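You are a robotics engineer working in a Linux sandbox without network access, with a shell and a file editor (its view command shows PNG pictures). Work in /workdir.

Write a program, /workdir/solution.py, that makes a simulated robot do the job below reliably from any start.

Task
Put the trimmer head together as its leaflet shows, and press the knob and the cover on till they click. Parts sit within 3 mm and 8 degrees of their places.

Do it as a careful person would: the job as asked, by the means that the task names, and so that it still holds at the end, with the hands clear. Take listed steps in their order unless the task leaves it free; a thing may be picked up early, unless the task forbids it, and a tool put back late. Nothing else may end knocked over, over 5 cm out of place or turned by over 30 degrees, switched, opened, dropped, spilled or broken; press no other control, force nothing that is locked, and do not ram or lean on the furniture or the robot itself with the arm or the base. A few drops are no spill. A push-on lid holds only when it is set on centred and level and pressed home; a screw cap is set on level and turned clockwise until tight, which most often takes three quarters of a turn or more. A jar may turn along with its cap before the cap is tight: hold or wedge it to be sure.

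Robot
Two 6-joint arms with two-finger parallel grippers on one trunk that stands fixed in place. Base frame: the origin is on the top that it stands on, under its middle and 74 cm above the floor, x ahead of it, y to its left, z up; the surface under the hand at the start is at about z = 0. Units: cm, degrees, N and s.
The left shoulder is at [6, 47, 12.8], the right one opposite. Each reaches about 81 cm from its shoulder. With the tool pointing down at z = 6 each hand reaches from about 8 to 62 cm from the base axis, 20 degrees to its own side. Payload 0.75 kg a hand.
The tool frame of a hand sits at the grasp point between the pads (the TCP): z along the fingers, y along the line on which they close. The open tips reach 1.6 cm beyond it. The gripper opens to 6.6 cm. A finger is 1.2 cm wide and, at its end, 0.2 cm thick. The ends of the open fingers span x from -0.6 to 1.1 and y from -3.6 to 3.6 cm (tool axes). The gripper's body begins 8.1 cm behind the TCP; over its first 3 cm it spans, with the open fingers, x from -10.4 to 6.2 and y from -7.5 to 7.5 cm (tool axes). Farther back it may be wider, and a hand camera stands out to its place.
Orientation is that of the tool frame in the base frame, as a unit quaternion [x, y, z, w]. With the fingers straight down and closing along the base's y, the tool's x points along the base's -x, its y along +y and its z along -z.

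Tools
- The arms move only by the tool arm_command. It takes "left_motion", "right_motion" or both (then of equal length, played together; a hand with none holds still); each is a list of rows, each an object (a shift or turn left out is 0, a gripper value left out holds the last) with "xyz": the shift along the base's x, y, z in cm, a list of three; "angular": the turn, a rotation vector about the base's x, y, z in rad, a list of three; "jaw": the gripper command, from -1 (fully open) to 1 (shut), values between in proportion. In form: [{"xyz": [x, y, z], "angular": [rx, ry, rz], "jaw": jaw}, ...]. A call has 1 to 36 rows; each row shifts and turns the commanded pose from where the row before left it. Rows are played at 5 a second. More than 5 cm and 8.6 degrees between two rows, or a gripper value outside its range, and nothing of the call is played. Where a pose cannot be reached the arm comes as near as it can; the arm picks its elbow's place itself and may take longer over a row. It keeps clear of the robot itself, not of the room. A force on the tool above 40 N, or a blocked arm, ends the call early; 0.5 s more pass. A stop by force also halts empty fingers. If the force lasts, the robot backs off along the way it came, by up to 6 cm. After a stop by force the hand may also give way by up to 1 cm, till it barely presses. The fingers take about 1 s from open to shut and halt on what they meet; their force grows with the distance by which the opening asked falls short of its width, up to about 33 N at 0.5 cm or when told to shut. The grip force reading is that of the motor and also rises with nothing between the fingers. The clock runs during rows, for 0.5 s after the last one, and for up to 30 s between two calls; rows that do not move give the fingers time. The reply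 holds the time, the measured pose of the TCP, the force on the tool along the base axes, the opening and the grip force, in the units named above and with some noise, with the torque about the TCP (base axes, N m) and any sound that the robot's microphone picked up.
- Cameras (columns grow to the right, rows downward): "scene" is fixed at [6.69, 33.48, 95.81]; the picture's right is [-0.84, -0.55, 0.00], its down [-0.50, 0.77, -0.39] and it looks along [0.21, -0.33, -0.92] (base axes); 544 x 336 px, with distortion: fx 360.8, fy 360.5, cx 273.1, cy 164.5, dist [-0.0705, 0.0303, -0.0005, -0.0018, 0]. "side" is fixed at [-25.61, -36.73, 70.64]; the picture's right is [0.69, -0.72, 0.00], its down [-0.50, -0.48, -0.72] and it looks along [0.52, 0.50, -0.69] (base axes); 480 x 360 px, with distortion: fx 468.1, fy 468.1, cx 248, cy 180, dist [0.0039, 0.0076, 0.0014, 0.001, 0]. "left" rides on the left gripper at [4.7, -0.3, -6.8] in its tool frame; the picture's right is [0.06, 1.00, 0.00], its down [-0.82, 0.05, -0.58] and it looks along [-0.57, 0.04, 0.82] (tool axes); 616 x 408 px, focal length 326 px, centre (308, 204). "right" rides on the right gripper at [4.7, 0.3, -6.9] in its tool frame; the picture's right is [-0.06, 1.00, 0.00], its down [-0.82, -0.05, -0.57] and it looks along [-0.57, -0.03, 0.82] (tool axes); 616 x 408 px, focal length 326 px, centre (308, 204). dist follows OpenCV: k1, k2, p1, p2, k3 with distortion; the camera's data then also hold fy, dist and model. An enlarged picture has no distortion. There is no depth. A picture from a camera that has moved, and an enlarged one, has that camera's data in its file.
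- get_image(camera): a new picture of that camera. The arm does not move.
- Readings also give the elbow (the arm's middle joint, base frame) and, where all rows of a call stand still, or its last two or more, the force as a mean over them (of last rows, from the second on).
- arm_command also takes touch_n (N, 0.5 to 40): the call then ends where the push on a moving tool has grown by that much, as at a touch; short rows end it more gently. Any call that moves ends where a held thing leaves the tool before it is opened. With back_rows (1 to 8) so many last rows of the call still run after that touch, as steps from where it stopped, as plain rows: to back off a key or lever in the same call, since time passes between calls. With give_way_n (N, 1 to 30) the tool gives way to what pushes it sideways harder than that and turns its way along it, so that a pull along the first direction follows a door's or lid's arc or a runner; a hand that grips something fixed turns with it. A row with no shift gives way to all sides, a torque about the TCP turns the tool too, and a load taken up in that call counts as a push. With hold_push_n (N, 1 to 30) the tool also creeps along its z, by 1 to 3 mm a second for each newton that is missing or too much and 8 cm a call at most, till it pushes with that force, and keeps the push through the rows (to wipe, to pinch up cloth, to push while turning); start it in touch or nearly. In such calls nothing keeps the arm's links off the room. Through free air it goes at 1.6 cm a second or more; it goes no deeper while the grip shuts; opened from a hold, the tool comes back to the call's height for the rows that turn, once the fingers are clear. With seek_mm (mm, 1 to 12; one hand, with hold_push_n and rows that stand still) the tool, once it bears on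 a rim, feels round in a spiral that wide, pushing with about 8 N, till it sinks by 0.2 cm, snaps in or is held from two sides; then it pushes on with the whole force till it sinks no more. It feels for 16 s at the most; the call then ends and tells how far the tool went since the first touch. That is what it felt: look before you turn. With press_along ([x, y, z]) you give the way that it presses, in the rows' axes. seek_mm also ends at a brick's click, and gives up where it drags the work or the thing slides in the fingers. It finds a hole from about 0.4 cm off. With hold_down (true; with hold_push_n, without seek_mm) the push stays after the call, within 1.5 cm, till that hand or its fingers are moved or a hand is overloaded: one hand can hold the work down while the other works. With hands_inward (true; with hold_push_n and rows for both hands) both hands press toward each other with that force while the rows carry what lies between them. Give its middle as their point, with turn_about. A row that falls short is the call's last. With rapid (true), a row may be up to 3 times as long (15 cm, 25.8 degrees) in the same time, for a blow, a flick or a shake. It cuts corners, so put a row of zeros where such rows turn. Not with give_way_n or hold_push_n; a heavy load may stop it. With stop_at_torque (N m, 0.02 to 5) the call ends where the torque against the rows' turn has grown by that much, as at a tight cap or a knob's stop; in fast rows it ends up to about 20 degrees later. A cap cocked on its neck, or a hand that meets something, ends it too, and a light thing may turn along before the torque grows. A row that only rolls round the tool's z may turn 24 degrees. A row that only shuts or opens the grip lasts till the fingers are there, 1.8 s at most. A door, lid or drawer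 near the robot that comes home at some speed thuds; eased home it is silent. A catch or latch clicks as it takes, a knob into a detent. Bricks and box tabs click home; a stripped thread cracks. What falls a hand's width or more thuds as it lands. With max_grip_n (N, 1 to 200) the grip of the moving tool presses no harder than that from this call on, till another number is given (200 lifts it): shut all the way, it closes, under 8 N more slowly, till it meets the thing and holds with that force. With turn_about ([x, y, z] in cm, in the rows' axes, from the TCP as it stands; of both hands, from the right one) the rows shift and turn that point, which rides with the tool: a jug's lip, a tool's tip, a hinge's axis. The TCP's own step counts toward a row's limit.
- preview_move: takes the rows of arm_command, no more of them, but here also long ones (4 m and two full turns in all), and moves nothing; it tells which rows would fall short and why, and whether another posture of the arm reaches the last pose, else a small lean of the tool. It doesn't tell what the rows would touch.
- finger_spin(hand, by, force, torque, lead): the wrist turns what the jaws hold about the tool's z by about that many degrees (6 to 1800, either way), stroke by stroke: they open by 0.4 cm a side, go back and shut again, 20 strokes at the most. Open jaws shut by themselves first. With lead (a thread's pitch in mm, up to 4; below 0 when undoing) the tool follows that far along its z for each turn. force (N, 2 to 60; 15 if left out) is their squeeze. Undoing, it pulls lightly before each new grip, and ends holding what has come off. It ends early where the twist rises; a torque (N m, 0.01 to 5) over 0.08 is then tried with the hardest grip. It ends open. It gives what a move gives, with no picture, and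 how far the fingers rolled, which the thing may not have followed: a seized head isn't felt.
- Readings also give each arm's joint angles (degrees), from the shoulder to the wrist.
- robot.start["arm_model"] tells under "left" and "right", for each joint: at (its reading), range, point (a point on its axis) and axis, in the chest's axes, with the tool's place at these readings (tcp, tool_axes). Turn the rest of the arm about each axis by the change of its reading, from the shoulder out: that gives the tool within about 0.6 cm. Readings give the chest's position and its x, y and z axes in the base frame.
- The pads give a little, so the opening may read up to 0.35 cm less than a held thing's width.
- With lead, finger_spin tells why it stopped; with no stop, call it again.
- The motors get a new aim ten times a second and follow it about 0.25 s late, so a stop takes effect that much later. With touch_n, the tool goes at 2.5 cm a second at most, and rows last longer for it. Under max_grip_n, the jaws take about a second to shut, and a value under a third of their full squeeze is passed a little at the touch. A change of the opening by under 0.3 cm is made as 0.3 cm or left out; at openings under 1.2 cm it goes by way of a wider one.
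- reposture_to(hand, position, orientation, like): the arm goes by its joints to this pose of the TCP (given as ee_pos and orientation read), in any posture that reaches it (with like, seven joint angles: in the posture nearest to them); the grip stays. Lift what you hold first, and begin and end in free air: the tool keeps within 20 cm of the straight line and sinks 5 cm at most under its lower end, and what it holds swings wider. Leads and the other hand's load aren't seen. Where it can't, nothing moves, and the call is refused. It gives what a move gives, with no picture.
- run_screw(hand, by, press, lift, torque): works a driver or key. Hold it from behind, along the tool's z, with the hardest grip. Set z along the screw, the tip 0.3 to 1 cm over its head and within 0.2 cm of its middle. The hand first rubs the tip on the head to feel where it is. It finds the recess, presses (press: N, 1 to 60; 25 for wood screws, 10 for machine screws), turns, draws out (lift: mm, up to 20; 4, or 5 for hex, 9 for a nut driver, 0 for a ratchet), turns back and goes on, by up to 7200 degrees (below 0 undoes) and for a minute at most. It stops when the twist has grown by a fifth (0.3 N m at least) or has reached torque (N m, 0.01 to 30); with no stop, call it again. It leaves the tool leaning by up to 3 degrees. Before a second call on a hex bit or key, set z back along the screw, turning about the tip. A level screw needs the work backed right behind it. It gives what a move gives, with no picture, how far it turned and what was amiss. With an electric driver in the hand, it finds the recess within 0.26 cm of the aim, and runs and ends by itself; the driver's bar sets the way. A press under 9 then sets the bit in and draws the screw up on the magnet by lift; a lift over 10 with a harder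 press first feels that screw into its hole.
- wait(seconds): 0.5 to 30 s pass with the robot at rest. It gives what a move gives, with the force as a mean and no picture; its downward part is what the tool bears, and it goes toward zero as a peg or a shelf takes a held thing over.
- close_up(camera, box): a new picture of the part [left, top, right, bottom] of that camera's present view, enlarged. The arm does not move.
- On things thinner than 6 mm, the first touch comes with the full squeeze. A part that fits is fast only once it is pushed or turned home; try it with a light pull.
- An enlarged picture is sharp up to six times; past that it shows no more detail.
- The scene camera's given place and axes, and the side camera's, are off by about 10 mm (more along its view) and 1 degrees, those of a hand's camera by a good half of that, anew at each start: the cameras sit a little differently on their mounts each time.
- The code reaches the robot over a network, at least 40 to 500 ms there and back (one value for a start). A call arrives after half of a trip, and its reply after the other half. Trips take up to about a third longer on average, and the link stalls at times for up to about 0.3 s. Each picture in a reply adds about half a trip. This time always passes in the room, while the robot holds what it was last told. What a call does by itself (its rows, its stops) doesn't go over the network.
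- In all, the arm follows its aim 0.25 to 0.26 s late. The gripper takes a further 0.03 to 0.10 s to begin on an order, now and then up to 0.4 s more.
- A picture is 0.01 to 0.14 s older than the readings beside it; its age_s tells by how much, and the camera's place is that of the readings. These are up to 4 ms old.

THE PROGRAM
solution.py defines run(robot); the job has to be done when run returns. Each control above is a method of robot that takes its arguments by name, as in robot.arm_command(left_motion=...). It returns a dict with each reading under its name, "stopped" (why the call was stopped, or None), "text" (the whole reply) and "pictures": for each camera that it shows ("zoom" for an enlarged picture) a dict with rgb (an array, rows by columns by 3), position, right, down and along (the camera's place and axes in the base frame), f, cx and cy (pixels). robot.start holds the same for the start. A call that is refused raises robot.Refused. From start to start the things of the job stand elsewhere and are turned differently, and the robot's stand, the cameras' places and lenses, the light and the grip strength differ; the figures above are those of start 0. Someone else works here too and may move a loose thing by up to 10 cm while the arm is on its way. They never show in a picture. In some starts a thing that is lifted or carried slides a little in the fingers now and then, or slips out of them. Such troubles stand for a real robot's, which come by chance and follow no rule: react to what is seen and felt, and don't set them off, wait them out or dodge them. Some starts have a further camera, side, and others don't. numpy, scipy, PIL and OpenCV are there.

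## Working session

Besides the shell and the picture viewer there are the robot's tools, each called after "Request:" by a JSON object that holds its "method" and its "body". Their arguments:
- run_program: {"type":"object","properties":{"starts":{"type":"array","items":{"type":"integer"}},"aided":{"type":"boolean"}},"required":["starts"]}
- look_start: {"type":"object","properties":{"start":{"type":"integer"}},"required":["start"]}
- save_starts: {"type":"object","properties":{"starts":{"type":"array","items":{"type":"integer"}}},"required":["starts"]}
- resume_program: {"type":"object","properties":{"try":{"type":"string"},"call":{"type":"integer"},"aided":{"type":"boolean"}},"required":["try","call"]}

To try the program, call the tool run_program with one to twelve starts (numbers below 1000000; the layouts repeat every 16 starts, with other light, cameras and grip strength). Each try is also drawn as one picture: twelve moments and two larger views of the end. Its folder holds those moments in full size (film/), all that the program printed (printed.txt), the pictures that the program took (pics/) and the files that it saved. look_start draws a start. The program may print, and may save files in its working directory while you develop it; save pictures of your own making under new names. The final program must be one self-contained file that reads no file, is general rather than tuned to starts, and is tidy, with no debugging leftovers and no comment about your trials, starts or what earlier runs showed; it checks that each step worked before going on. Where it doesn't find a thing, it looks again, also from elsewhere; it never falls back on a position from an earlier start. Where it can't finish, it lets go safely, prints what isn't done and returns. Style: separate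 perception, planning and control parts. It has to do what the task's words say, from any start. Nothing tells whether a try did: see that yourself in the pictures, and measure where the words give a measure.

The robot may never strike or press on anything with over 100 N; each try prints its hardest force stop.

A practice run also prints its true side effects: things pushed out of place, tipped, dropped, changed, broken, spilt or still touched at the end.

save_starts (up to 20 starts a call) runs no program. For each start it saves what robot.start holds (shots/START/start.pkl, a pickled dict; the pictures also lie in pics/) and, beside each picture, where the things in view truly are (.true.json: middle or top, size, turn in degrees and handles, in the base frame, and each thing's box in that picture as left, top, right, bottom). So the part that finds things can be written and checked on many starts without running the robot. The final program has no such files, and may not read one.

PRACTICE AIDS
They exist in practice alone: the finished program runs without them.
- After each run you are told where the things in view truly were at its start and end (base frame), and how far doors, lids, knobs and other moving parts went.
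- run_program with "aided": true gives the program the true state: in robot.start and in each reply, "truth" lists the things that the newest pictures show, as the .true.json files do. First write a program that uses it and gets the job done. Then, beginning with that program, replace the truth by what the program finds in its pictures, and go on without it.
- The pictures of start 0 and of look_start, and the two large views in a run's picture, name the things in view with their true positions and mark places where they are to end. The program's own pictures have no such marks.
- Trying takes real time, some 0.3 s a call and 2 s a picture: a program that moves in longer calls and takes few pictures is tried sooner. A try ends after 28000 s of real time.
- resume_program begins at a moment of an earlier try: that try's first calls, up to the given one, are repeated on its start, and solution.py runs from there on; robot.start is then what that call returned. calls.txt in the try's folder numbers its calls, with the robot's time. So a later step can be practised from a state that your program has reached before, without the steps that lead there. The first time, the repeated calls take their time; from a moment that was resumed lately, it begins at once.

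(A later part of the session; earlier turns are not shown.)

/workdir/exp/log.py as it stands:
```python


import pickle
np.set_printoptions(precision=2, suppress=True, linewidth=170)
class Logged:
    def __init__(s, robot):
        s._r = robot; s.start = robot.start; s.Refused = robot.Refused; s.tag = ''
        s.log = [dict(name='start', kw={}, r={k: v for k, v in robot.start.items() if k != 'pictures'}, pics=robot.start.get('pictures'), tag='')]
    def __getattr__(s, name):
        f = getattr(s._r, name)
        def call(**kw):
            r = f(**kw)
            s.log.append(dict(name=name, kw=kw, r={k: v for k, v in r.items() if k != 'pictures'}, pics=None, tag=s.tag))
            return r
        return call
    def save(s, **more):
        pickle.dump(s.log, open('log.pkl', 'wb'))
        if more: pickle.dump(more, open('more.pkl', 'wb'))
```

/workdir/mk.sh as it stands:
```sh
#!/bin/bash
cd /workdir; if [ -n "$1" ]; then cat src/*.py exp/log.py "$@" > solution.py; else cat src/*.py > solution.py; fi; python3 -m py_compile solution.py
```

```bash
cd /workdir && cp -r src tmp/src_bak11 && ./mk.sh && wc -l solution.py && grep -n -i "truth\|pickle\|open(\|debug\|trial\|start [0-9]" solution.py; sed -n 1,445p solution.py
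```

```text
2010 solution.py
"""Puts a string trimmer's head together: two eyelets, hub, spring, spool, knob and cover, in that order.

The parts are found by fitting models of their edges to the hand cameras' pictures. The housing serves to calibrate
the arms. A planner chooses the arm and the grasp for each part, and has it set down on the way where no one arm can
both take and fit it. Each step is checked, and taken up again if it went wrong.
"""

import itertools
import re
from functools import cached_property, lru_cache, partial

import cv2
import numpy as np
from scipy.spatial.distance import cdist
from scipy.spatial.transform import Rotation

# ----------------------------------------------------------------------------
# Geometry: poses are 4 x 4 matrices, lengths are cm, angles are rad
# ----------------------------------------------------------------------------

DEG = np.pi / 180
UP = np.array([0.0, 0.0, 1.0])


def rot(vector):
    return cv2.Rodrigues(np.asarray(vector, float).reshape(3, 1))[0]


def rotvec(matrix):
    return Rotation.from_matrix(matrix).as_rotvec()


def pose(place=(0, 0, 0), turn=None):
    out = np.eye(4)
    out[:3, 3] = place
    if turn is not None:
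        out[:3, :3] = turn
    return out


def upright(x, y, z=0.0, yaw=0.0):
    return pose((x, y, z), rot(UP * yaw))


def raised(a, height):
    return pose(UP * height) @ a


def inv(a):
    return pose(-a[:3, :3].T @ a[:3, 3], a[:3, :3].T)


def apply(a, points):
    return np.asarray(points, float) @ a[:3, :3].T + a[:3, 3]


def twist(six):
    return pose(six[:3], rot(six[3:]))


def untwist(a):
    return np.r_[a[:3, 3], rotvec(a[:3, :3])]


def yaw_of(a):
    return np.arctan2(a[1, 0] - a[0, 1], a[0, 0] + a[1, 1])


def tilt_of(a):
    return np.arccos(np.clip(a[2, 2], -1, 1))


def lean_of(tool):
    return np.pi - tilt_of(tool)


def wrap(angle):
    return (angle + np.pi) % (2 * np.pi) - np.pi


def norm(vector):
    return float(np.linalg.norm(vector))


def unit(vector):
    vector = np.asarray(vector, float)
    return vector / np.maximum(np.linalg.norm(vector, axis=-1, keepdims=True), 1e-12)


def polar(radius, angle):
    return np.stack([radius * np.cos(angle), radius * np.sin(angle)], -1)


def lifted(points, z):
    points = np.asarray(points, float)
    return np.column_stack([points, np.broadcast_to(z, len(points))])


def squared_up(matrix):
    u, _, v = np.linalg.svd(matrix)
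    return u @ v


def gap(a, b):
    """The shift and the turn, in the outer frame's axes, that take pose a to pose b."""
    return np.r_[b[:3, 3] - a[:3, 3], rotvec(b[:3, :3] @ a[:3, :3].T)]


def adjoint(a):
    """Carries a twist from a pose's own frame to the outer one."""
    out = np.zeros((6, 6))
    out[:3, :3] = out[3:, 3:] = a[:3, :3]
    out[:3, 3:] = np.cross(a[:3, 3], a[:3, :3].T).T
    return out


# ----------------------------------------------------------------------------
# Models of the parts and of the hand
# ----------------------------------------------------------------------------

class Shape:
    """A solid as a camera sees it: creases, round flanks, and faces that hide things."""

    def __init__(self):
        self.creases = np.zeros((0, 2, 3))
        self.flanks, self.wires = [], []
        self.faces = np.zeros((0, 3, 3))

    def line(self, points, closed=False):
        points = np.asarray(points, float)
        if closed:
            points = np.vstack([points, points[:1]])
        self.creases = np.vstack([self.creases, np.stack([points[:-1], points[1:]], 1)])

    def strip(self, a, b, closed=False):
        a, b = np.asarray(a, float), np.asarray(b, float)
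        if closed:
            a, b = np.vstack([a, a[:1]]), np.vstack([b, b[:1]])
        self.faces = np.vstack([self.faces, np.stack([a[:-1], a[1:], b[1:]], 1),
                                np.stack([a[:-1], b[1:], b[:-1]], 1)])

    def prism(self, foot, top, lines=True, corners=None):
        """A convex solid between two outlines."""
        foot, top = np.asarray(foot, float), np.asarray(top, float)
        self.strip(foot, top, closed=True)
        for outline in (foot, top):
            self.strip(outline[1:], outline[[0] * (len(outline) - 1)])
            if lines:
                self.line(outline, closed=True)
        if lines:
            for k in range(len(foot)) if corners is None else corners:
                self.line([foot[k], top[k]])

    def ring(self, radius, z):
        self.line(lifted(polar(radius, np.arange(72) * 5 * DEG), z), closed=True)

    def turned(self, profile, rings, flanks=()):
        """A solid of revolution from (radius, z) points; rings and flanks index into them."""
        around = np.arange(36) * 10 * DEG
        circles = [lifted(polar(r, around), z) for r, z in profile]
        for a, b in zip(circles, circles[1:]):
            self.strip(a, b, closed=True)
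        for k in rings:
            self.ring(*profile[k])
        self.flanks += [(*profile[k], *profile[k + 1]) for k in flanks]

    def wire(self, points, radius):
        """A round wire that runs about level."""
        self.wires.append((points, radius))
        across = unit(np.cross(np.gradient(points, axis=0), UP))
        lines = [points + 0.9 * radius * way for way in (across, UP, -across, -UP, across)]
        for a, b in zip(lines, lines[1:]):
            self.strip(a, b)

    def add(self, other, place):
        """Takes in another shape; one with round flanks must share this one's axis."""
        self.creases = np.vstack([self.creases, apply(place, other.creases)])
        self.faces = np.vstack([self.faces, apply(place, other.faces)])
        self.wires += [(apply(place, points), radius) for points, radius in other.wires]
        self.flanks += [(r0, z0 + place[2, 3], r1, z1 + place[2, 3]) for r0, z0, r1, z1 in other.flanks]

    def segments(self, eye):
        """The creases and the outlines of the round faces, for an eye in the shape's frame."""
        out = [self.creases]
        for points, radius in self.wires:
            across = radius * unit(np.cross(np.gradient(points, axis=0), points - eye))
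            out += [np.stack([line[:-1], line[1:]], 1) for line in (points + across, points - across)]
        away, bearing = np.hypot(eye[0], eye[1]), np.arctan2(eye[1], eye[0])
        for r0, z0, r1, z1 in self.flanks:
            ratio = (r0 + (r1 - r0) * (eye[2] - z0) / (z1 - z0)) / max(away, 1e-6)
            spread = np.arccos(np.clip(ratio, -1, 1))
            for angle in (bearing + spread, bearing - spread):
                foot = np.r_[polar(r0, angle), z0]
                out.append([[foot, np.r_[polar(r1, angle), z1] if abs(ratio) < 1 else foot]])
        return np.concatenate(out)


def housing_shape():
    """The x axis runs through the eyelet slots; the notches for the cover lie on the y axis."""
    shape, rim, floor = Shape(), 3.8, 0.4
    for mirror in [(1, 1), (1, -1), (-1, 1), (-1, -1)]:
        walls, slots, notches = [], [], []
        for radius, flat, corner, foot in [(5.2, 5.05, 1.24, 0), (4.8, 4.65, 1.19, floor)]:
            notch = np.arccos(1.06 / radius)
            arc = polar(radius, np.linspace(np.arctan2(corner, flat), notch, 14))
            walls.append(np.vstack([(flat, 0.74), arc]) * mirror)
            slots.append(np.array([(flat, 0), (flat, 0.74)]) * mirror)
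            notches.append(polar(radius, np.linspace(np.pi / 2, notch, 4)) * mirror)
            for outline, top in [(walls[-1], rim), (slots[-1], 2.0), (notches[-1], 2.9)]:
                shape.strip(lifted(outline, top), lifted(outline, foot))
                shape.line(lifted(outline, foot))
        for (outer, inner), top in [(walls, rim), (slots, 2.0), (notches, 2.9)]:
            shape.line(lifted(np.vstack([outer, inner[::-1]]), top), closed=top == rim)
            shape.strip(lifted(outer, top), lifted(inner, top))
            if top < rim:
                cheek = lifted([outer[-1], inner[-1]], top), lifted([outer[-1], inner[-1]], rim)
                shape.strip(*cheek)
                for edge in zip(*cheek):
                    shape.line(edge)
    shape.turned([(0, floor), (4.85, floor)], [])
    shape.flanks.append((5.2, 0, 5.2, 2.9))
    post = polar(0.855, np.arange(6) * 60 * DEG)
    shape.prism(lifted(post, floor), lifted(post, 1.38), lines=False)
    shape.line(lifted(post, 1.38), closed=True)
    shape.turned([(0.74, 1.38), (0.6, 1.56), (0, 1.56)], [1])
    return shape


def eyelet_shape():
    """Two flanges with a web between them; the line's hole runs along x."""
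    shape = Shape()
    for x0, x1, half, corner in [(-0.24, 0.24, 0.705, 0.05), (0.24, 0.487, 1.0, 0.18), (-0.24, -0.487, 1.0, 0.18)]:
        centres = np.array([(1, 1), (-1, 1), (-1, -1), (1, -1)]) * (half - corner, 0.9 - corner) + (0, 0.9)
        outline = np.vstack([polar(corner, (k + np.linspace(0, 1, 4)) * np.pi / 2) + c for k, c in enumerate(centres)])
        shape.prism(*(np.roll(lifted(outline, x), 1, axis=1) for x in (x0, x1)), corners=[])
        shape.wires += [(np.array([(x0, y, z), (x1, y, z)]), corner) for y, z in centres]
    for x in (-0.488, 0.488):
        shape.line(np.roll(lifted(polar(0.315, np.arange(24) * 15 * DEG) + (0, 0.9), x), 1, axis=1), closed=True)
    x, y, _ = shape.creases.mean(1).T
    flush = (np.abs(x) < 0.3) & (np.abs(y) < 0.1)
    shape.creases = shape.creases[~flush]
    return shape


def turned_shape(profile, rings, flanks):
    shape = Shape()
    shape.turned(profile, rings, flanks)
    return shape


def cover_shape():
    """The y axis runs through the two tabs and the pads that mark them."""
    shape = turned_shape([(2.305, 1.1), (4.9, 1.1), (4.9, 0.8), (5.2, 0.8), (5.2, 1.28), (2.7, 1.28), (2.7, 2.58),
                          (2.305, 2.58), (2.305, 1.1)], [0, 3, 4, 5, 6, 7], [3, 5])
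    arc = np.linspace(-0.193, 0.193, 5) + np.pi / 2
    for side in (1, -1):
        shape.line(lifted(np.array([(0.67, 5.1), (0.67, 4.27), (-0.67, 4.27), (-0.67, 5.1)]) * side, 1.32))
        tab = np.vstack([polar(5.2, arc), polar(4.84, arc[::-1])]) * side
        shape.prism(lifted(tab, 0), lifted(tab, 0.8), lines=False)
        shape.line(lifted(tab, 0), closed=True)
        for k in (0, 4, 5, 9):
            shape.line([[*tab[k], 0], [*tab[k], 0.8]])
    return shape


def spring_shape():
    shape, turns = Shape(), np.arange(73) / 12
    heights = np.interp(turns, [0, 0.917, 5.083, 6], [0.122, 0.305, 2.295, 2.478])
    shape.wire(lifted(polar(0.896, turns * 2 * np.pi), heights), 0.101)
    return shape


def hub_shape():
    return turned_shape([(0, 0), (1.3, 0), (1.3, 2.18), (1.14, 2.18), (1.054, 2.11), (1.054, 1.41), (0, 1.41)],
                        [1, 2, 3, 4, 5], [1])


def spool_shape():
    return turned_shape([(0, 3), (1.364, 3), (1.364, 0.16), (1.51, 0), (4.15, 0), (4.15, 0.32), (3.8, 0.32), (3.8, 2.3),
                         (4.15, 2.3), (4.15, 2.61), (1.7, 2.61), (1.7, 4.17), (1.55, 4.32), (0, 4.32)],
                        [2, 3, 4, 5, 8, 9, 10, 11, 12], [4, 8, 10])


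def knob_shape():
    return turned_shape([(0, 1.7), (1.75, 1.7), (1.75, 0), (2.6, 0), (2.6, 0.19), (2.2, 0.19), (2.2, 2.3),
                         (2.046, 2.62), (1.2, 2.76), (0, 2.8)], [3, 4, 5, 7], [3, 5, 6])


def finger_shape(opening):
    """Both fingers, in the tool's frame."""
    shape = Shape()
    for side in (1, -1):
        def point(x, up, out=0.0):
            return x, side * (0.506 * opening - 0.027 + 0.099 * up + out), 1.6 - up

        def section(up, half, thick):
            return np.array([point(half, up), point(-half, up), point(-half, up, thick), point(half, up, thick)])

        tip, knuckle = section(0, 0.507, 0.163), section(4, 1.62, 1.6)
        shape.prism(tip, knuckle, lines=False)
        shape.line(tip, closed=True)
        for k in (0, 1, 3):
            shape.line([tip[k], knuckle[k]])
        shape.line([point(0.63, 3.98, -0.002), point(0, 1.78, -0.002), point(-1.11, 5.78, -0.002)])
        sections = [knuckle, section(4.9, 1.9, 2.05), section(5.5, 2.8, 2.3), section(7.5, 2.9, 2.2)]
        for a, b in zip(sections, sections[1:]):
            shape.prism(a, b, lines=False)
    slant = pose((0.36, 0, 1.6), rot([0, 4.4 * DEG, 0])) @ pose((0, 0, -1.6))
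    shape.faces, shape.creases = apply(slant, shape.faces), apply(slant, shape.creases)
    return shape


def hand_hull(opening):
    """Points all over the hand's outside, in the tool's frame."""
    sections = [(0, 0.51, 0.16), (0.7, 0.7, 0.41), (1.4, 0.9, 0.67), (2.2, 1.12, 0.95), (3, 1.35, 1.24), (4, 1.62, 1.6),
                (5.5, 2.8, 2.3), (7.5, 2.9, 2.2)]
    points = [(0.36 - 0.077 * up + along * half, side * (opening / 2 + 0.1 * up + out), 1.6 - up)
              for up, half, thick in sections for along in (-1, 0, 1) for side in (1, -1) for out in (0, thick)]
    blocks = [((-3.5, 0, 3.5), np.linspace(-7.7, 7.7, 8), (-7.8,)),
              ((-3.5, 3.5), (-7.7, 0, 7.7), (-10, -12)),
              ((-10.6, -8.3, -6), (-2.7, -0.9, 0.9, 2.7), (-9,)),
              ((-10.6,), (-2.7, -0.9, 0.9, 2.7), (-11.5, -14)),
              ((4, 6.4), (-1.4, 0, 1.4), (-6, -9)),
              ((-4.5, 4.5), (-4.5, 4.5), (-17, -23))]
    for xs, ys, zs in blocks:
        points += itertools.product(xs, ys, zs)
    return np.array(points)


TIP = np.array([0.33, 0, 1.6])
WIDEST = 6.6


class Grasp:
    """A way to hold a part: its pose in the tool's frame, its width between the pads, and how ill it suits."""

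    ONLY_TO_MOVE = 12.0

    def __init__(self, tips, width, yaw, lean, play, cost):
        turn = rot(UP * yaw) @ rot([0, lean, 0]) @ np.diag([-1.0, 1, -1])
        self.hold = inv(pose(np.add(tips, 0.4 * abs(np.sin(lean)) * UP) - turn @ TIP, turn))
        self.width, self.opening, self.cost = width, min(width + 2 * play, WIDEST), cost
        self.fits = cost < self.ONLY_TO_MOVE


def grasps(tips, width, yaws=(0,), most=50, play=1.0, cost=0.0):
    """Grasps that lean by up to so many degrees about the line on which the fingers close."""
    leans = range(-most, most + 1, 10)
    return [Grasp(tips, width, yaw * DEG, lean * DEG, play, cost) for yaw in yaws for lean in leans]


def spins(count):
    return [upright(0, 0, 0, 2 * np.pi * k / count) for k in range(count)]


class Kind:
    """A kind of part.

    bulk: rings (inner radius, outer radius, foot, top) that enclose it
    alike: the poses in which it is the same as in its own
    period: the turn about its axis after which it looks the same; None for any
    seats: its poses in the housing's frame
    entry: how far above its seat it first meets the other parts
    turns: the turns about its axis, in degrees, to try while it is held up on the way in
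    lean: by how many degrees the tool may lean while it is fitted
    grip: the force that it is held with
    """

    def __init__(self, name, shape, colour, bulk, alike, holds, period=None, seats=(), entry=0.0, turns=(0, 0),
                 lean=20, grip=15, flips=False, clicks=False):
        self.name, self.shape, self.colour, self.bulk = name, shape, colour, np.array(bulk, float)
        self.grasps, self.period, self.seats, self.entry = holds, period, seats, entry
        self.turns, self.lean, self.grip, self.clicks = np.radians(turns), lean * DEG, grip, clicks
        self.radius, self.height = self.bulk[:, 1].max(), self.bulk[:, 3].max()
        self.middle = UP * self.height / 2
        flip = pose(UP * self.height, rot([np.pi, 0, 0]))
        self.alike = alike + [flip @ other for other in alike] * flips
        self.hull = np.vstack([lifted(polar(radius, np.arange(16) * np.pi / 8), z)
                               for _, radius, foot, top in bulk for z in (foot, top)] + [np.zeros(3)])

    def resting(self, at, turn=np.eye(3)):
        """Its pose on the bench, turned like this and with its middle over a point."""
        return pose(np.r_[at[:2] - (turn @ self.middle)[:2], -self.lowest(pose(turn=turn))], turn)

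    def lowest(self, place):
        return place[2, 3] + (self.shape.faces @ place[2, :3]).min()

    def highest(self, place):
        return place[2, 3] + (self.shape.faces @ place[2, :3]).max()

    def standing(self, at):
        """Guesses at its pose when upright; large parts need but one, since their round edges fit in any turn."""
        yaws = np.arange(12) * self.period / 12 if self.period and self.radius < 3 else [0.0]
        return [upright(at[0], at[1], 0, yaw) for yaw in yaws]

    def cocked(self, degrees):
        """Guesses at its pose, in its seat's frame, when it is caught on the way in and tilts by so much."""
        middle = self.middle + UP * self.entry / 2
        return [pose(middle, rot([*polar(degrees * DEG, bearing), 0])) @ pose(-self.middle) @ spin
                for bearing in np.arange(12) * np.pi / 6 for spin in self.standing((0, 0))[::2]]

    def toppled(self, at):
        """Guesses at its pose when it has fallen over."""
        side = rot([0, np.pi / 2, 0])
        if self is EYELET:
            turns = [(side, 12, np.pi), (rot([np.pi / 2, 0, 0]), 12, np.pi)]
        elif self is SPRING:
            turns = [(side @ spin[:3, :3], 12, np.pi) for spin in spins(3)]
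        else:
            turns = [(side @ side, 1, 0), (side, 24, 2 * np.pi)] if self.radius < 3 else []
        return [self.resting(at, rot(UP * span * k / count) @ turn)
                for turn, count, span in turns for k in range(count)]


HOUSING = Kind("housing", housing_shape(), "black", [(4.65, 5.2, 0, 3.8), (0, 5.2, 0, 0.4), (0, 0.86, 0, 1.56)],
               spins(2), [grasp for at in (30, 58, 122, 150)
                          for grasp in grasps([*polar(5.0, at * DEG), 2.1], 0.4, [at + 90, at - 90], 30, 0.7)],
               period=np.pi)
EYELET = Kind("eyelet", eyelet_shape(), "metal", [(0, 1.0, 0, 1.8)], spins(2),
              grasps(0.6 * UP, 0.975, [90]) + grasps(0.6 * UP, 2.0)
              + grasps(0.6 * UP, 1.15, [72, 108], cost=Grasp.ONLY_TO_MOVE)
              + grasps(0.6 * UP, 2.2, [18, 36, 54, 126, 144, 162], play=0.5, cost=Grasp.ONLY_TO_MOVE + 12),
              period=np.pi, seats=[upright(4.85, 0, 2.0), upright(-4.85, 0, 2.0)], entry=1.8, lean=30, flips=True)
HUB = Kind("hub", hub_shape(), "metal", [(0, 1.3, 0, 2.2)], spins(24), grasps(0.8 * UP, 2.6, play=0.8),
           seats=[upright(0, 0, 0.4)], entry=1.16, grip=28,
           turns=[turn + past for turn in range(-30, 31, 6) for past in (3, 0)])
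SPRING = Kind("spring", spring_shape(), "metal", [(0, 1.0, 0, 2.6)], spins(24), grasps(1.2 * UP, 2.0, play=0.8),
              period=2 * np.pi, seats=[upright(0, 0, 1.81)], entry=0.77, flips=True)
SPOOL = Kind("spool", spool_shape(), "white", [(0, 4.15, 0, 2.6), (0, 1.7, 0, 4.3)], spins(24),
             grasps(2.95 * UP, 3.4, most=40), seats=[upright(0, 0, 0.95)], entry=3.46, turns=(0, 6, -6, 6, -6))
KNOB = Kind("knob", knob_shape(), "orange", [(0, 2.6, 0, 0.2), (0, 2.2, 0, 2.8)], spins(24), grasps(0.9 * UP, 4.4),
            seats=[upright(0, 0, 3.56)], entry=1.75, clicks=True)
COVER = Kind("cover", cover_shape(), "blue", [(0, 5.2, 0, 1.3), (0, 2.7, 0, 2.6)], spins(2),
             grasps(1.6 * UP, 5.4, (0, 30, 150), 40) + grasps(1.6 * UP, 5.4, (60, 90, 120), 40, cost=2),
             period=np.pi, seats=[upright(0, 0, 3.0)], entry=2.3, turns=(0, 1.5, -1.5, 3, -3), clicks=True)
LEAFLET_HALF_WIDTH, LEAFLET_HEIGHT, LEAFLET_SLOPE = 21.0, 26.5, 0.506
STEPS = [(kind, seat) for kind in (EYELET, HUB, SPRING, SPOOL, KNOB, COVER) for seat in kind.seats]


# ----------------------------------------------------------------------------
# Perception: fitting models to pictures, and calibrating the arms by them
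# ----------------------------------------------------------------------------

class Picture:
    """A camera picture with its projection and its gradients."""
```

Request:
{"method": "run_program", "body": {"starts": [266,267,268,269,270,271,272,273,274,275,276,277]}}

```text
start 266: the program ran to its end; ended at 659 s after 376 calls; force stops 0; side effects: none; picture: runs/049_start266/film.png
truly, at the start (base frame, cm): trimmer head housing middle [28.8, 11.1, 1.9], turned -78.0 degrees; line eyelet middle [19.6, 10.0, 0.9], turned 81.0 degrees; line eyelet middle [39.2, 27.7, 0.9], turned 120.0 degrees; drive hub middle [28.5, 20.6, 1.1], turned -24.0 degrees; bump spring middle [15.5, 0.9, 1.3], turned 40.0 degrees; wound spool middle [19.9, 36.8, 2.2], turned 112.0 degrees; bump knob middle [39.1, -9.1, 1.4], turned 68.0 degrees; spool cover middle [25.1, -24.4, 1.5], turned -37.0 degrees; trimmer head leaflet middle [58.7, 10.3, 13.3], turned -96.0 degrees
truly, at the end (base frame, cm): trimmer head housing middle [28.5, 11.4, 1.9], turned -78.0 degrees; line eyelet middle [27.4, 16.1, 2.9], turned 102.0 degrees; line eyelet middle [29.5, 6.6, 2.9], turned 102.0 degrees; drive hub middle [28.5, 11.4, 1.5], turned -18.0 degrees; bump spring middle [28.5, 11.4, 3.1], turned -13.0 degrees; wound spool middle [28.4, 11.4, 3.1], turned 107.0 degrees; bump knob middle [28.4, 11.4, 5.0], turned 95.0 degrees; spool cover middle [28.5, 11.4, 4.3], turned -78.0 degrees
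Taking a step up again: the spring is not where it was
The trimmer head is together.

start 267: the program ran to its end; ended at 609 s after 377 calls; force stops 0; side effects: none; picture: runs/049_start267/film.png
truly, at the start (base frame, cm): trimmer head housing middle [25.8, 6.9, 1.9], turned -32.0 degrees; line eyelet middle [11.1, 29.5, 0.9], turned -71.0 degrees; line eyelet middle [36.3, 27.4, 0.9], turned -91.0 degrees; drive hub middle [22.3, 31.0, 1.1], turned 158.0 degrees; bump spring middle [45.6, 0.4, 1.3], turned -55.0 degrees; wound spool middle [41.9, 43.9, 2.2], turned 6.0 degrees; bump knob middle [21.4, -10.1, 1.4], turned 153.0 degrees; spool cover middle [43.7, -18.0, 1.3], turned 83.0 degrees; trimmer head leaflet middle [67.4, 7.6, 13.3], turned -84.0 degrees
truly, at the end (base frame, cm): trimmer head housing middle [25.9, 6.5, 1.9], turned -35.0 degrees; line eyelet middle [29.9, 3.7, 2.9], turned -35.0 degrees; line eyelet middle [21.9, 9.2, 2.9], turned 145.0 degrees; bump spring middle [25.9, 6.6, 3.1], turned -36.0 degrees; wound spool middle [26.0, 6.5, 3.1], turned -45.0 degrees; bump knob middle [26.0, 6.5, 5.0], turned 162.0 degrees; spool cover middle [25.9, 6.5, 4.3], turned 146.0 degrees
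The trimmer head is together.

start 268: the program ran to its end; ended at 763 s after 383 calls; force stops 0; side effects: none; picture: runs/049_start268/film.png
truly, at the start (base frame, cm): trimmer head housing middle [34.1, 4.0, 1.9], turned -91.0 degrees; line eyelet middle [28.0, -10.7, 0.9], turned 64.0 degrees; line eyelet middle [18.0, 14.3, 0.9], turned -79.0 degrees; drive hub middle [14.3, 19.4, 1.1], turned 172.0 degrees; bump spring middle [32.1, -6.5, 1.3], turned -105.0 degrees; wound spool middle [24.2, 29.4, 2.2], turned 172.0 degrees; bump knob middle [11.5, -12.2, 1.4], turned 117.0 degrees; spool cover middle [50.2, -23.8, 1.3], turned -173.0 degrees; trimmer head leaflet middle [61.3, 8.5, 13.3], turned -72.0 degrees
truly, at the end (base frame, cm): trimmer head housing middle [34.2, 3.3, 1.9], turned -94.0 degrees; line eyelet middle [33.8, -1.5, 2.9], turned 86.0 degrees; line eyelet middle [34.5, 8.1, 2.9], turned -95.0 degrees; drive hub middle [34.1, 3.3, 1.5], turned 146.0 degrees; bump spring middle [34.2, 3.3, 3.1], turned -109.0 degrees; wound spool middle [34.1, 3.3, 3.1], turned 152.0 degrees; bump knob middle [34.1, 3.3, 5.0], turned 52.0 degrees; spool cover middle [34.2, 3.3, 4.3], turned -94.0 degrees
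The trimmer head is together.

start 269: the program ran to its end; ended at 652 s after 388 calls; force stops 0; side effects: none; picture: runs/049_start269/film.png
truly, at the start (base frame, cm): trimmer head housing middle [37.6, 20.0, 1.9], turned -102.0 degrees; line eyelet middle [33.4, 10.8, 0.9], turned 20.0 degrees; line eyelet middle [36.1, 31.2, 0.9], turned -166.0 degrees; drive hub middle [15.4, 6.7, 1.1], turned -111.0 degrees; bump spring middle [38.8, 4.3, 1.3], turned -152.0 degrees; wound spool middle [23.9, 34.2, 2.2], turned -144.0 degrees; bump knob middle [25.4, 23.5, 1.4], turned 90.0 degrees; spool cover middle [35.7, -7.6, 1.4], turned 91.0 degrees; trimmer head leaflet middle [63.0, 24.4, 13.3], turned -74.0 degrees
truly, at the end (base frame, cm): trimmer head housing middle [37.1, 20.5, 1.9], turned -101.0 degrees; line eyelet middle [36.2, 15.7, 2.9], turned 79.0 degrees; line eyelet middle [38.0, 25.3, 2.9], turned -101.0 degrees; drive hub middle [37.1, 20.5, 1.5], turned -101.0 degrees; bump spring middle [37.1, 20.6, 3.1], turned -121.0 degrees; wound spool middle [37.1, 20.6, 3.1], turned -156.0 degrees; bump knob middle [37.1, 20.6, 5.0], turned 92.0 degrees; spool cover middle [37.1, 20.5, 4.3], turned 79.0 degrees
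Taking a step up again: the spring is not where it was
Taking a step up again: the cover slipped out of the fingers
The trimmer head is together.

start 270: the program ran to its end; ended at 778 s after 410 calls; force stops 0; side effects: none; picture: runs/049_start270/film.png
truly, at the start (base frame, cm): trimmer head housing middle [32.8, -1.2, 1.9], turned 166.0 degrees; line eyelet middle [17.3, -8.9, 0.9], turned 27.0 degrees; line eyelet middle [40.7, 38.5, 0.9], turned -2.0 degrees; drive hub middle [17.9, 7.7, 1.1], turned -75.0 degrees; bump spring middle [30.8, 36.2, 1.3], turned -19.0 degrees; wound spool middle [37.1, 26.2, 2.2], turned 147.0 degrees; bump knob middle [29.4, 11.1, 1.4], turned 12.0 degrees; spool cover middle [26.9, -25.0, 1.5], turned -10.0 degrees
truly, at the end (base frame, cm): trimmer head housing middle [33.3, -1.8, 1.9], turned 166.0 degrees; line eyelet middle [38.0, -3.1, 2.9], turned -14.0 degrees; line eyelet middle [28.6, -0.7, 2.9], turned -14.0 degrees; drive hub middle [33.3, -1.8, 1.5], turned -14.0 degrees; bump spring middle [33.3, -1.9, 3.1], turned -65.0 degrees; wound spool middle [33.3, -1.9, 3.1], turned 134.0 degrees; bump knob middle [33.3, -1.9, 5.0], turned 28.0 degrees; spool cover middle [33.3, -1.8, 4.3], turned -14.0 degrees
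The trimmer head is together.

start 271: the program ran to its end; ended at 1083 s after 559 calls; force stops 0; side effects: none; picture: runs/049_start271/film.png
truly, at the start (base frame, cm): trimmer head housing middle [16.7, -9.3, 1.9], turned 174.0 degrees; line eyelet middle [34.2, -4.2, 0.9], turned 166.0 degrees; line eyelet middle [31.2, -10.5, 0.9], turned -176.0 degrees; drive hub middle [11.3, 21.3, 1.1], turned 9.0 degrees; bump spring middle [24.3, 24.9, 1.3], turned -109.0 degrees; wound spool middle [24.3, 14.0, 2.2], turned 24.0 degrees; bump knob middle [5.1, 11.6, 1.4], turned 139.0 degrees; spool cover middle [6.1, -28.8, 1.3], turned -95.0 degrees; trimmer head leaflet middle [53.1, 9.3, 13.3], turned -76.0 degrees
truly, at the end (base frame, cm): trimmer head housing middle [31.6, -15.0, 1.9], turned -178.0 degrees; line eyelet middle [26.8, -15.2, 2.9], turned -178.0 degrees; line eyelet middle [36.4, -14.9, 2.9], turned -178.0 degrees; wound spool middle [31.6, -15.0, 3.1], turned -2.0 degrees; bump knob middle [31.6, -15.0, 5.0], turned 156.0 degrees; spool cover middle [31.6, -15.0, 4.3], turned 1.0 degrees
The trimmer head is together.

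start 272: the program ran to its end; ended at 787 s after 459 calls; force stops 0; side effects: none; picture: runs/049_start272/film.png
truly, at the start (base frame, cm): trimmer head housing middle [32.8, -1.7, 1.9], turned -78.0 degrees; line eyelet middle [39.1, 20.3, 0.9], turned 9.0 degrees; line eyelet middle [16.6, 15.1, 0.9], turned -136.0 degrees; drive hub middle [23.3, 3.3, 1.1], turned 161.0 degrees; bump spring middle [29.5, 9.1, 1.3], turned 8.0 degrees; wound spool middle [21.3, 29.7, 2.2], turned -94.0 degrees; bump knob middle [43.9, -10.6, 1.4], turned -23.0 degrees; spool cover middle [15.0, -13.4, 1.3], turned -38.0 degrees; trimmer head leaflet middle [61.4, -5.8, 13.3], turned -98.0 degrees
truly, at the end (base frame, cm): trimmer head housing middle [32.1, -1.5, 1.9], turned -78.0 degrees; line eyelet middle [31.1, 3.2, 2.9], turned 102.0 degrees; line eyelet middle [33.1, -6.2, 2.9], turned 102.0 degrees; drive hub middle [32.1, -1.5, 1.5], turned 162.0 degrees; bump spring middle [32.1, -1.5, 3.1], turned 12.0 degrees; wound spool middle [32.1, -1.5, 3.1], turned -105.0 degrees; bump knob middle [32.1, -1.5, 5.0], turned -10.0 degrees; spool cover middle [32.1, -1.5, 4.3], turned -77.0 degrees
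The trimmer head is together.

start 273: the program ran to its end; ended at 727 s after 440 calls; force stops 0; side effects: none; picture: runs/049_start273/film.png
truly, at the start (base frame, cm): trimmer head housing middle [42.6, -3.3, 1.9], turned -144.0 degrees; line eyelet middle [47.8, 16.3, 0.9], turned 1.0 degrees; line eyelet middle [44.0, 12.2, 0.9], turned 146.0 degrees; drive hub middle [26.5, 26.7, 1.1], turned -114.0 degrees; bump spring middle [26.5, 12.5, 1.3], turned -118.0 degrees; wound spool middle [14.9, 8.1, 2.2], turned -93.0 degrees; bump knob middle [18.8, -10.4, 1.4], turned 20.0 degrees; spool cover middle [43.9, -19.7, 1.3], turned -31.0 degrees; trimmer head leaflet middle [64.9, 3.4, 13.3], turned -86.0 degrees
truly, at the end (base frame, cm): trimmer head housing middle [42.4, -3.2, 1.9], turned -146.0 degrees; line eyelet middle [38.3, -5.9, 2.9], turned 34.0 degrees; line eyelet middle [46.4, -0.4, 2.9], turned -146.0 degrees; drive hub middle [42.4, -3.2, 1.5], turned -146.0 degrees; bump spring middle [42.3, -3.2, 3.1], turned -133.0 degrees; wound spool middle [42.4, -3.2, 3.1], turned -43.0 degrees; bump knob middle [42.4, -3.2, 5.0], turned -5.0 degrees; spool cover middle [42.4, -3.2, 4.3], turned 34.0 degrees
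Taking a step up again: the eyelet is not where it was
The trimmer head is together.

start 274: the program ran to its end; ended at 677 s after 413 calls; force stops 0; side effects: none; picture: runs/049_start274/film.png
truly, at the start (base frame, cm): trimmer head housing middle [27.5, 14.1, 1.9], turned 107.0 degrees; line eyelet middle [37.1, 15.0, 0.9], turned 150.0 degrees; line eyelet middle [17.0, 12.4, 0.9], turned 18.0 degrees; drive hub middle [9.1, 10.2, 1.1], turned 144.0 degrees; bump spring middle [39.3, 19.0, 1.3], turned 98.0 degrees; wound spool middle [24.4, 32.1, 2.2], turned -166.0 degrees; bump knob middle [11.5, -4.1, 1.4], turned 6.0 degrees; spool cover middle [36.9, -4.5, 1.3], turned 116.0 degrees; trimmer head leaflet middle [59.4, 15.7, 13.3], turned -96.0 degrees
truly, at the end (base frame, cm): trimmer head housing middle [27.0, 14.6, 1.9], turned 107.0 degrees; line eyelet middle [25.5, 19.2, 2.9], turned 107.0 degrees; line eyelet middle [28.3, 10.0, 2.9], turned 107.0 degrees; wound spool middle [26.9, 14.7, 3.1], turned -179.0 degrees; bump knob middle [26.9, 14.7, 5.0], turned -22.0 degrees; spool cover middle [27.0, 14.6, 4.3], turned 107.0 degrees
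Taking a step up again: the hub is not where it was
The trimmer head is together.

start 275: the program ran to its end; ended at 720 s after 415 calls; force stops 0; side effects: none; picture: runs/049_start275/film.png
truly, at the start (base frame, cm): trimmer head housing middle [40.8, -4.6, 1.9], turned 178.0 degrees; line eyelet middle [22.6, -9.1, 0.9], turned 179.0 degrees; line eyelet middle [35.5, 4.9, 0.9], turned -107.0 degrees; drive hub middle [42.9, 27.3, 1.1], turned 147.0 degrees; bump spring middle [49.2, 6.8, 1.3], turned 96.0 degrees; wound spool middle [27.1, 17.8, 2.2], turned 86.0 degrees; bump knob middle [41.6, -42.2, 1.4], turned 139.0 degrees; spool cover middle [37.7, -19.3, 1.3], turned -138.0 degrees; trimmer head leaflet middle [62.8, -5.2, 13.3], turned -93.0 degrees
truly, at the end (base frame, cm): trimmer head housing middle [40.2, -4.5, 1.9], turned 174.0 degrees; line eyelet middle [45.1, -5.0, 2.9], turned 174.0 degrees; line eyelet middle [35.4, -3.9, 2.9], turned 174.0 degrees; wound spool middle [40.2, -4.5, 3.1], turned 80.0 degrees; bump knob middle [40.2, -4.5, 5.0], turned -159.0 degrees; spool cover middle [40.2, -4.5, 4.3], turned 174.0 degrees
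Taking a step up again: the knob is not where it was
The trimmer head is together.

start 276: the program ran to its end; ended at 640 s after 380 calls; force stops 0; side effects: none; picture: runs/049_start276/film.png
truly, at the start (base frame, cm): trimmer head housing middle [28.9, -2.7, 1.9], turned 167.0 degrees; line eyelet middle [38.9, 3.0, 0.9], turned 13.0 degrees; line eyelet middle [16.6, 0.7, 0.9], turned 161.0 degrees; drive hub middle [38.4, -2.6, 1.1], turned 50.0 degrees; bump spring middle [31.7, 19.2, 1.3], turned 47.0 degrees; wound spool middle [21.9, 33.1, 2.2], turned -98.0 degrees; bump knob middle [18.4, -18.6, 1.4], turned -133.0 degrees; spool cover middle [53.3, -20.0, 1.3], turned 67.0 degrees; trimmer head leaflet middle [65.7, 12.3, 13.3], turned -79.0 degrees
truly, at the end (base frame, cm): trimmer head housing middle [28.6, -2.7, 1.9], turned 164.0 degrees; line eyelet middle [24.0, -1.4, 2.9], turned -18.0 degrees; line eyelet middle [33.3, -4.0, 2.9], turned 164.0 degrees; drive hub middle [28.7, -2.7, 1.5], turned 44.0 degrees; bump spring middle [28.7, -2.6, 3.1], turned 39.0 degrees; wound spool middle [28.7, -2.6, 3.1], turned -114.0 degrees; bump knob middle [28.7, -2.6, 5.0], turned -149.0 degrees; spool cover middle [28.6, -2.7, 4.3], turned 164.0 degrees
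The trimmer head is together.

start 277: the program ran to its end; ended at 947 s after 487 calls; force stops 0; side effects: none; picture: runs/049_start277/film.png
truly, at the start (base frame, cm): trimmer head housing middle [24.9, -1.3, 1.9], turned -89.0 degrees; line eyelet middle [7.3, 33.9, 0.9], turned -162.0 degrees; line eyelet middle [20.6, 29.6, 0.9], turned 68.0 degrees; drive hub middle [14.8, 12.7, 1.1], turned -58.0 degrees; bump spring middle [22.6, 10.1, 1.3], turned -134.0 degrees; wound spool middle [31.2, 19.5, 2.2], turned -58.0 degrees; bump knob middle [8.6, -3.6, 1.4], turned -91.0 degrees; spool cover middle [28.1, -16.3, 1.3], turned 67.0 degrees; trimmer head leaflet middle [52.6, 9.2, 13.3], turned -95.0 degrees
truly, at the end (base frame, cm): trimmer head housing middle [24.9, -1.3, 1.9], turned -92.0 degrees; line eyelet middle [24.7, -6.2, 2.9], turned -93.0 degrees; line eyelet middle [25.1, 3.5, 2.9], turned 88.0 degrees; wound spool middle [24.8, -1.3, 3.1], turned -74.0 degrees; bump knob middle [24.8, -1.3, 5.0], turned -151.0 degrees; spool cover middle [24.9, -1.3, 4.3], turned 88.0 degrees
The trimmer head is together.
```

```bash
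cd /workdir && cat tmp/inner.py && python3 tmp/inner.py 049_start267 049_start271 049_start274 049_start275 049_start277
```

```text
import glob, json, sys, cv2, numpy as np, os
tiles=[]
for run in sys.argv[1:]:
    files=sorted(glob.glob(f'runs/{run}/pics/*_zoom.png'), key=lambda f:int(os.path.basename(f).split('_')[0]))
    last=None
    def dark(im):
        h,w=im.shape[:2]; c=im[h//4:3*h//4, w//3:2*w//3].astype(float)
        return (c.max(2)<90).mean()
    def white(im):
        h,w=im.shape[:2]; c=im[h//4:3*h//4, w//3:2*w//3].astype(float)
        return ((c.min(2)>120)&(c[...,0]>0.72*c[...,2])).mean()
    ims=[cv2.imread(f) for f in files]
    w=[white(i) for i in ims]; d=[dark(i) for i in ims]
    n=len(ims)
    def plain(im):
        h,w=im.shape[:2]; c=im[h//4:3*h//4, w//3:2*w//3].astype(float)
        return (c[...,0]>1.6*c[...,2]+8).mean()<0.01 and (c[...,2]>2.2*c[...,1]).mean()<0.01
    j=[i for i in range(n) if d[i]>0.5 and w[i]<0.15 and plain(ims[i])][-1]
    t=cv2.resize(ims[j],(462,306)); t=np.uint8(255*(t/255.)**0.65)
    cv2.putText(t,run+' '+os.path.basename(files[j]),(4,16),0,0.5,(0,255,255),1); tiles.append(t)
while len(tiles)%3: tiles.append(tiles[0]*0)
cv2.imwrite('tmp/m.png',np.vstack([np.hstack(tiles[i:i+3]) for i in range(0,len(tiles),3)]))
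```

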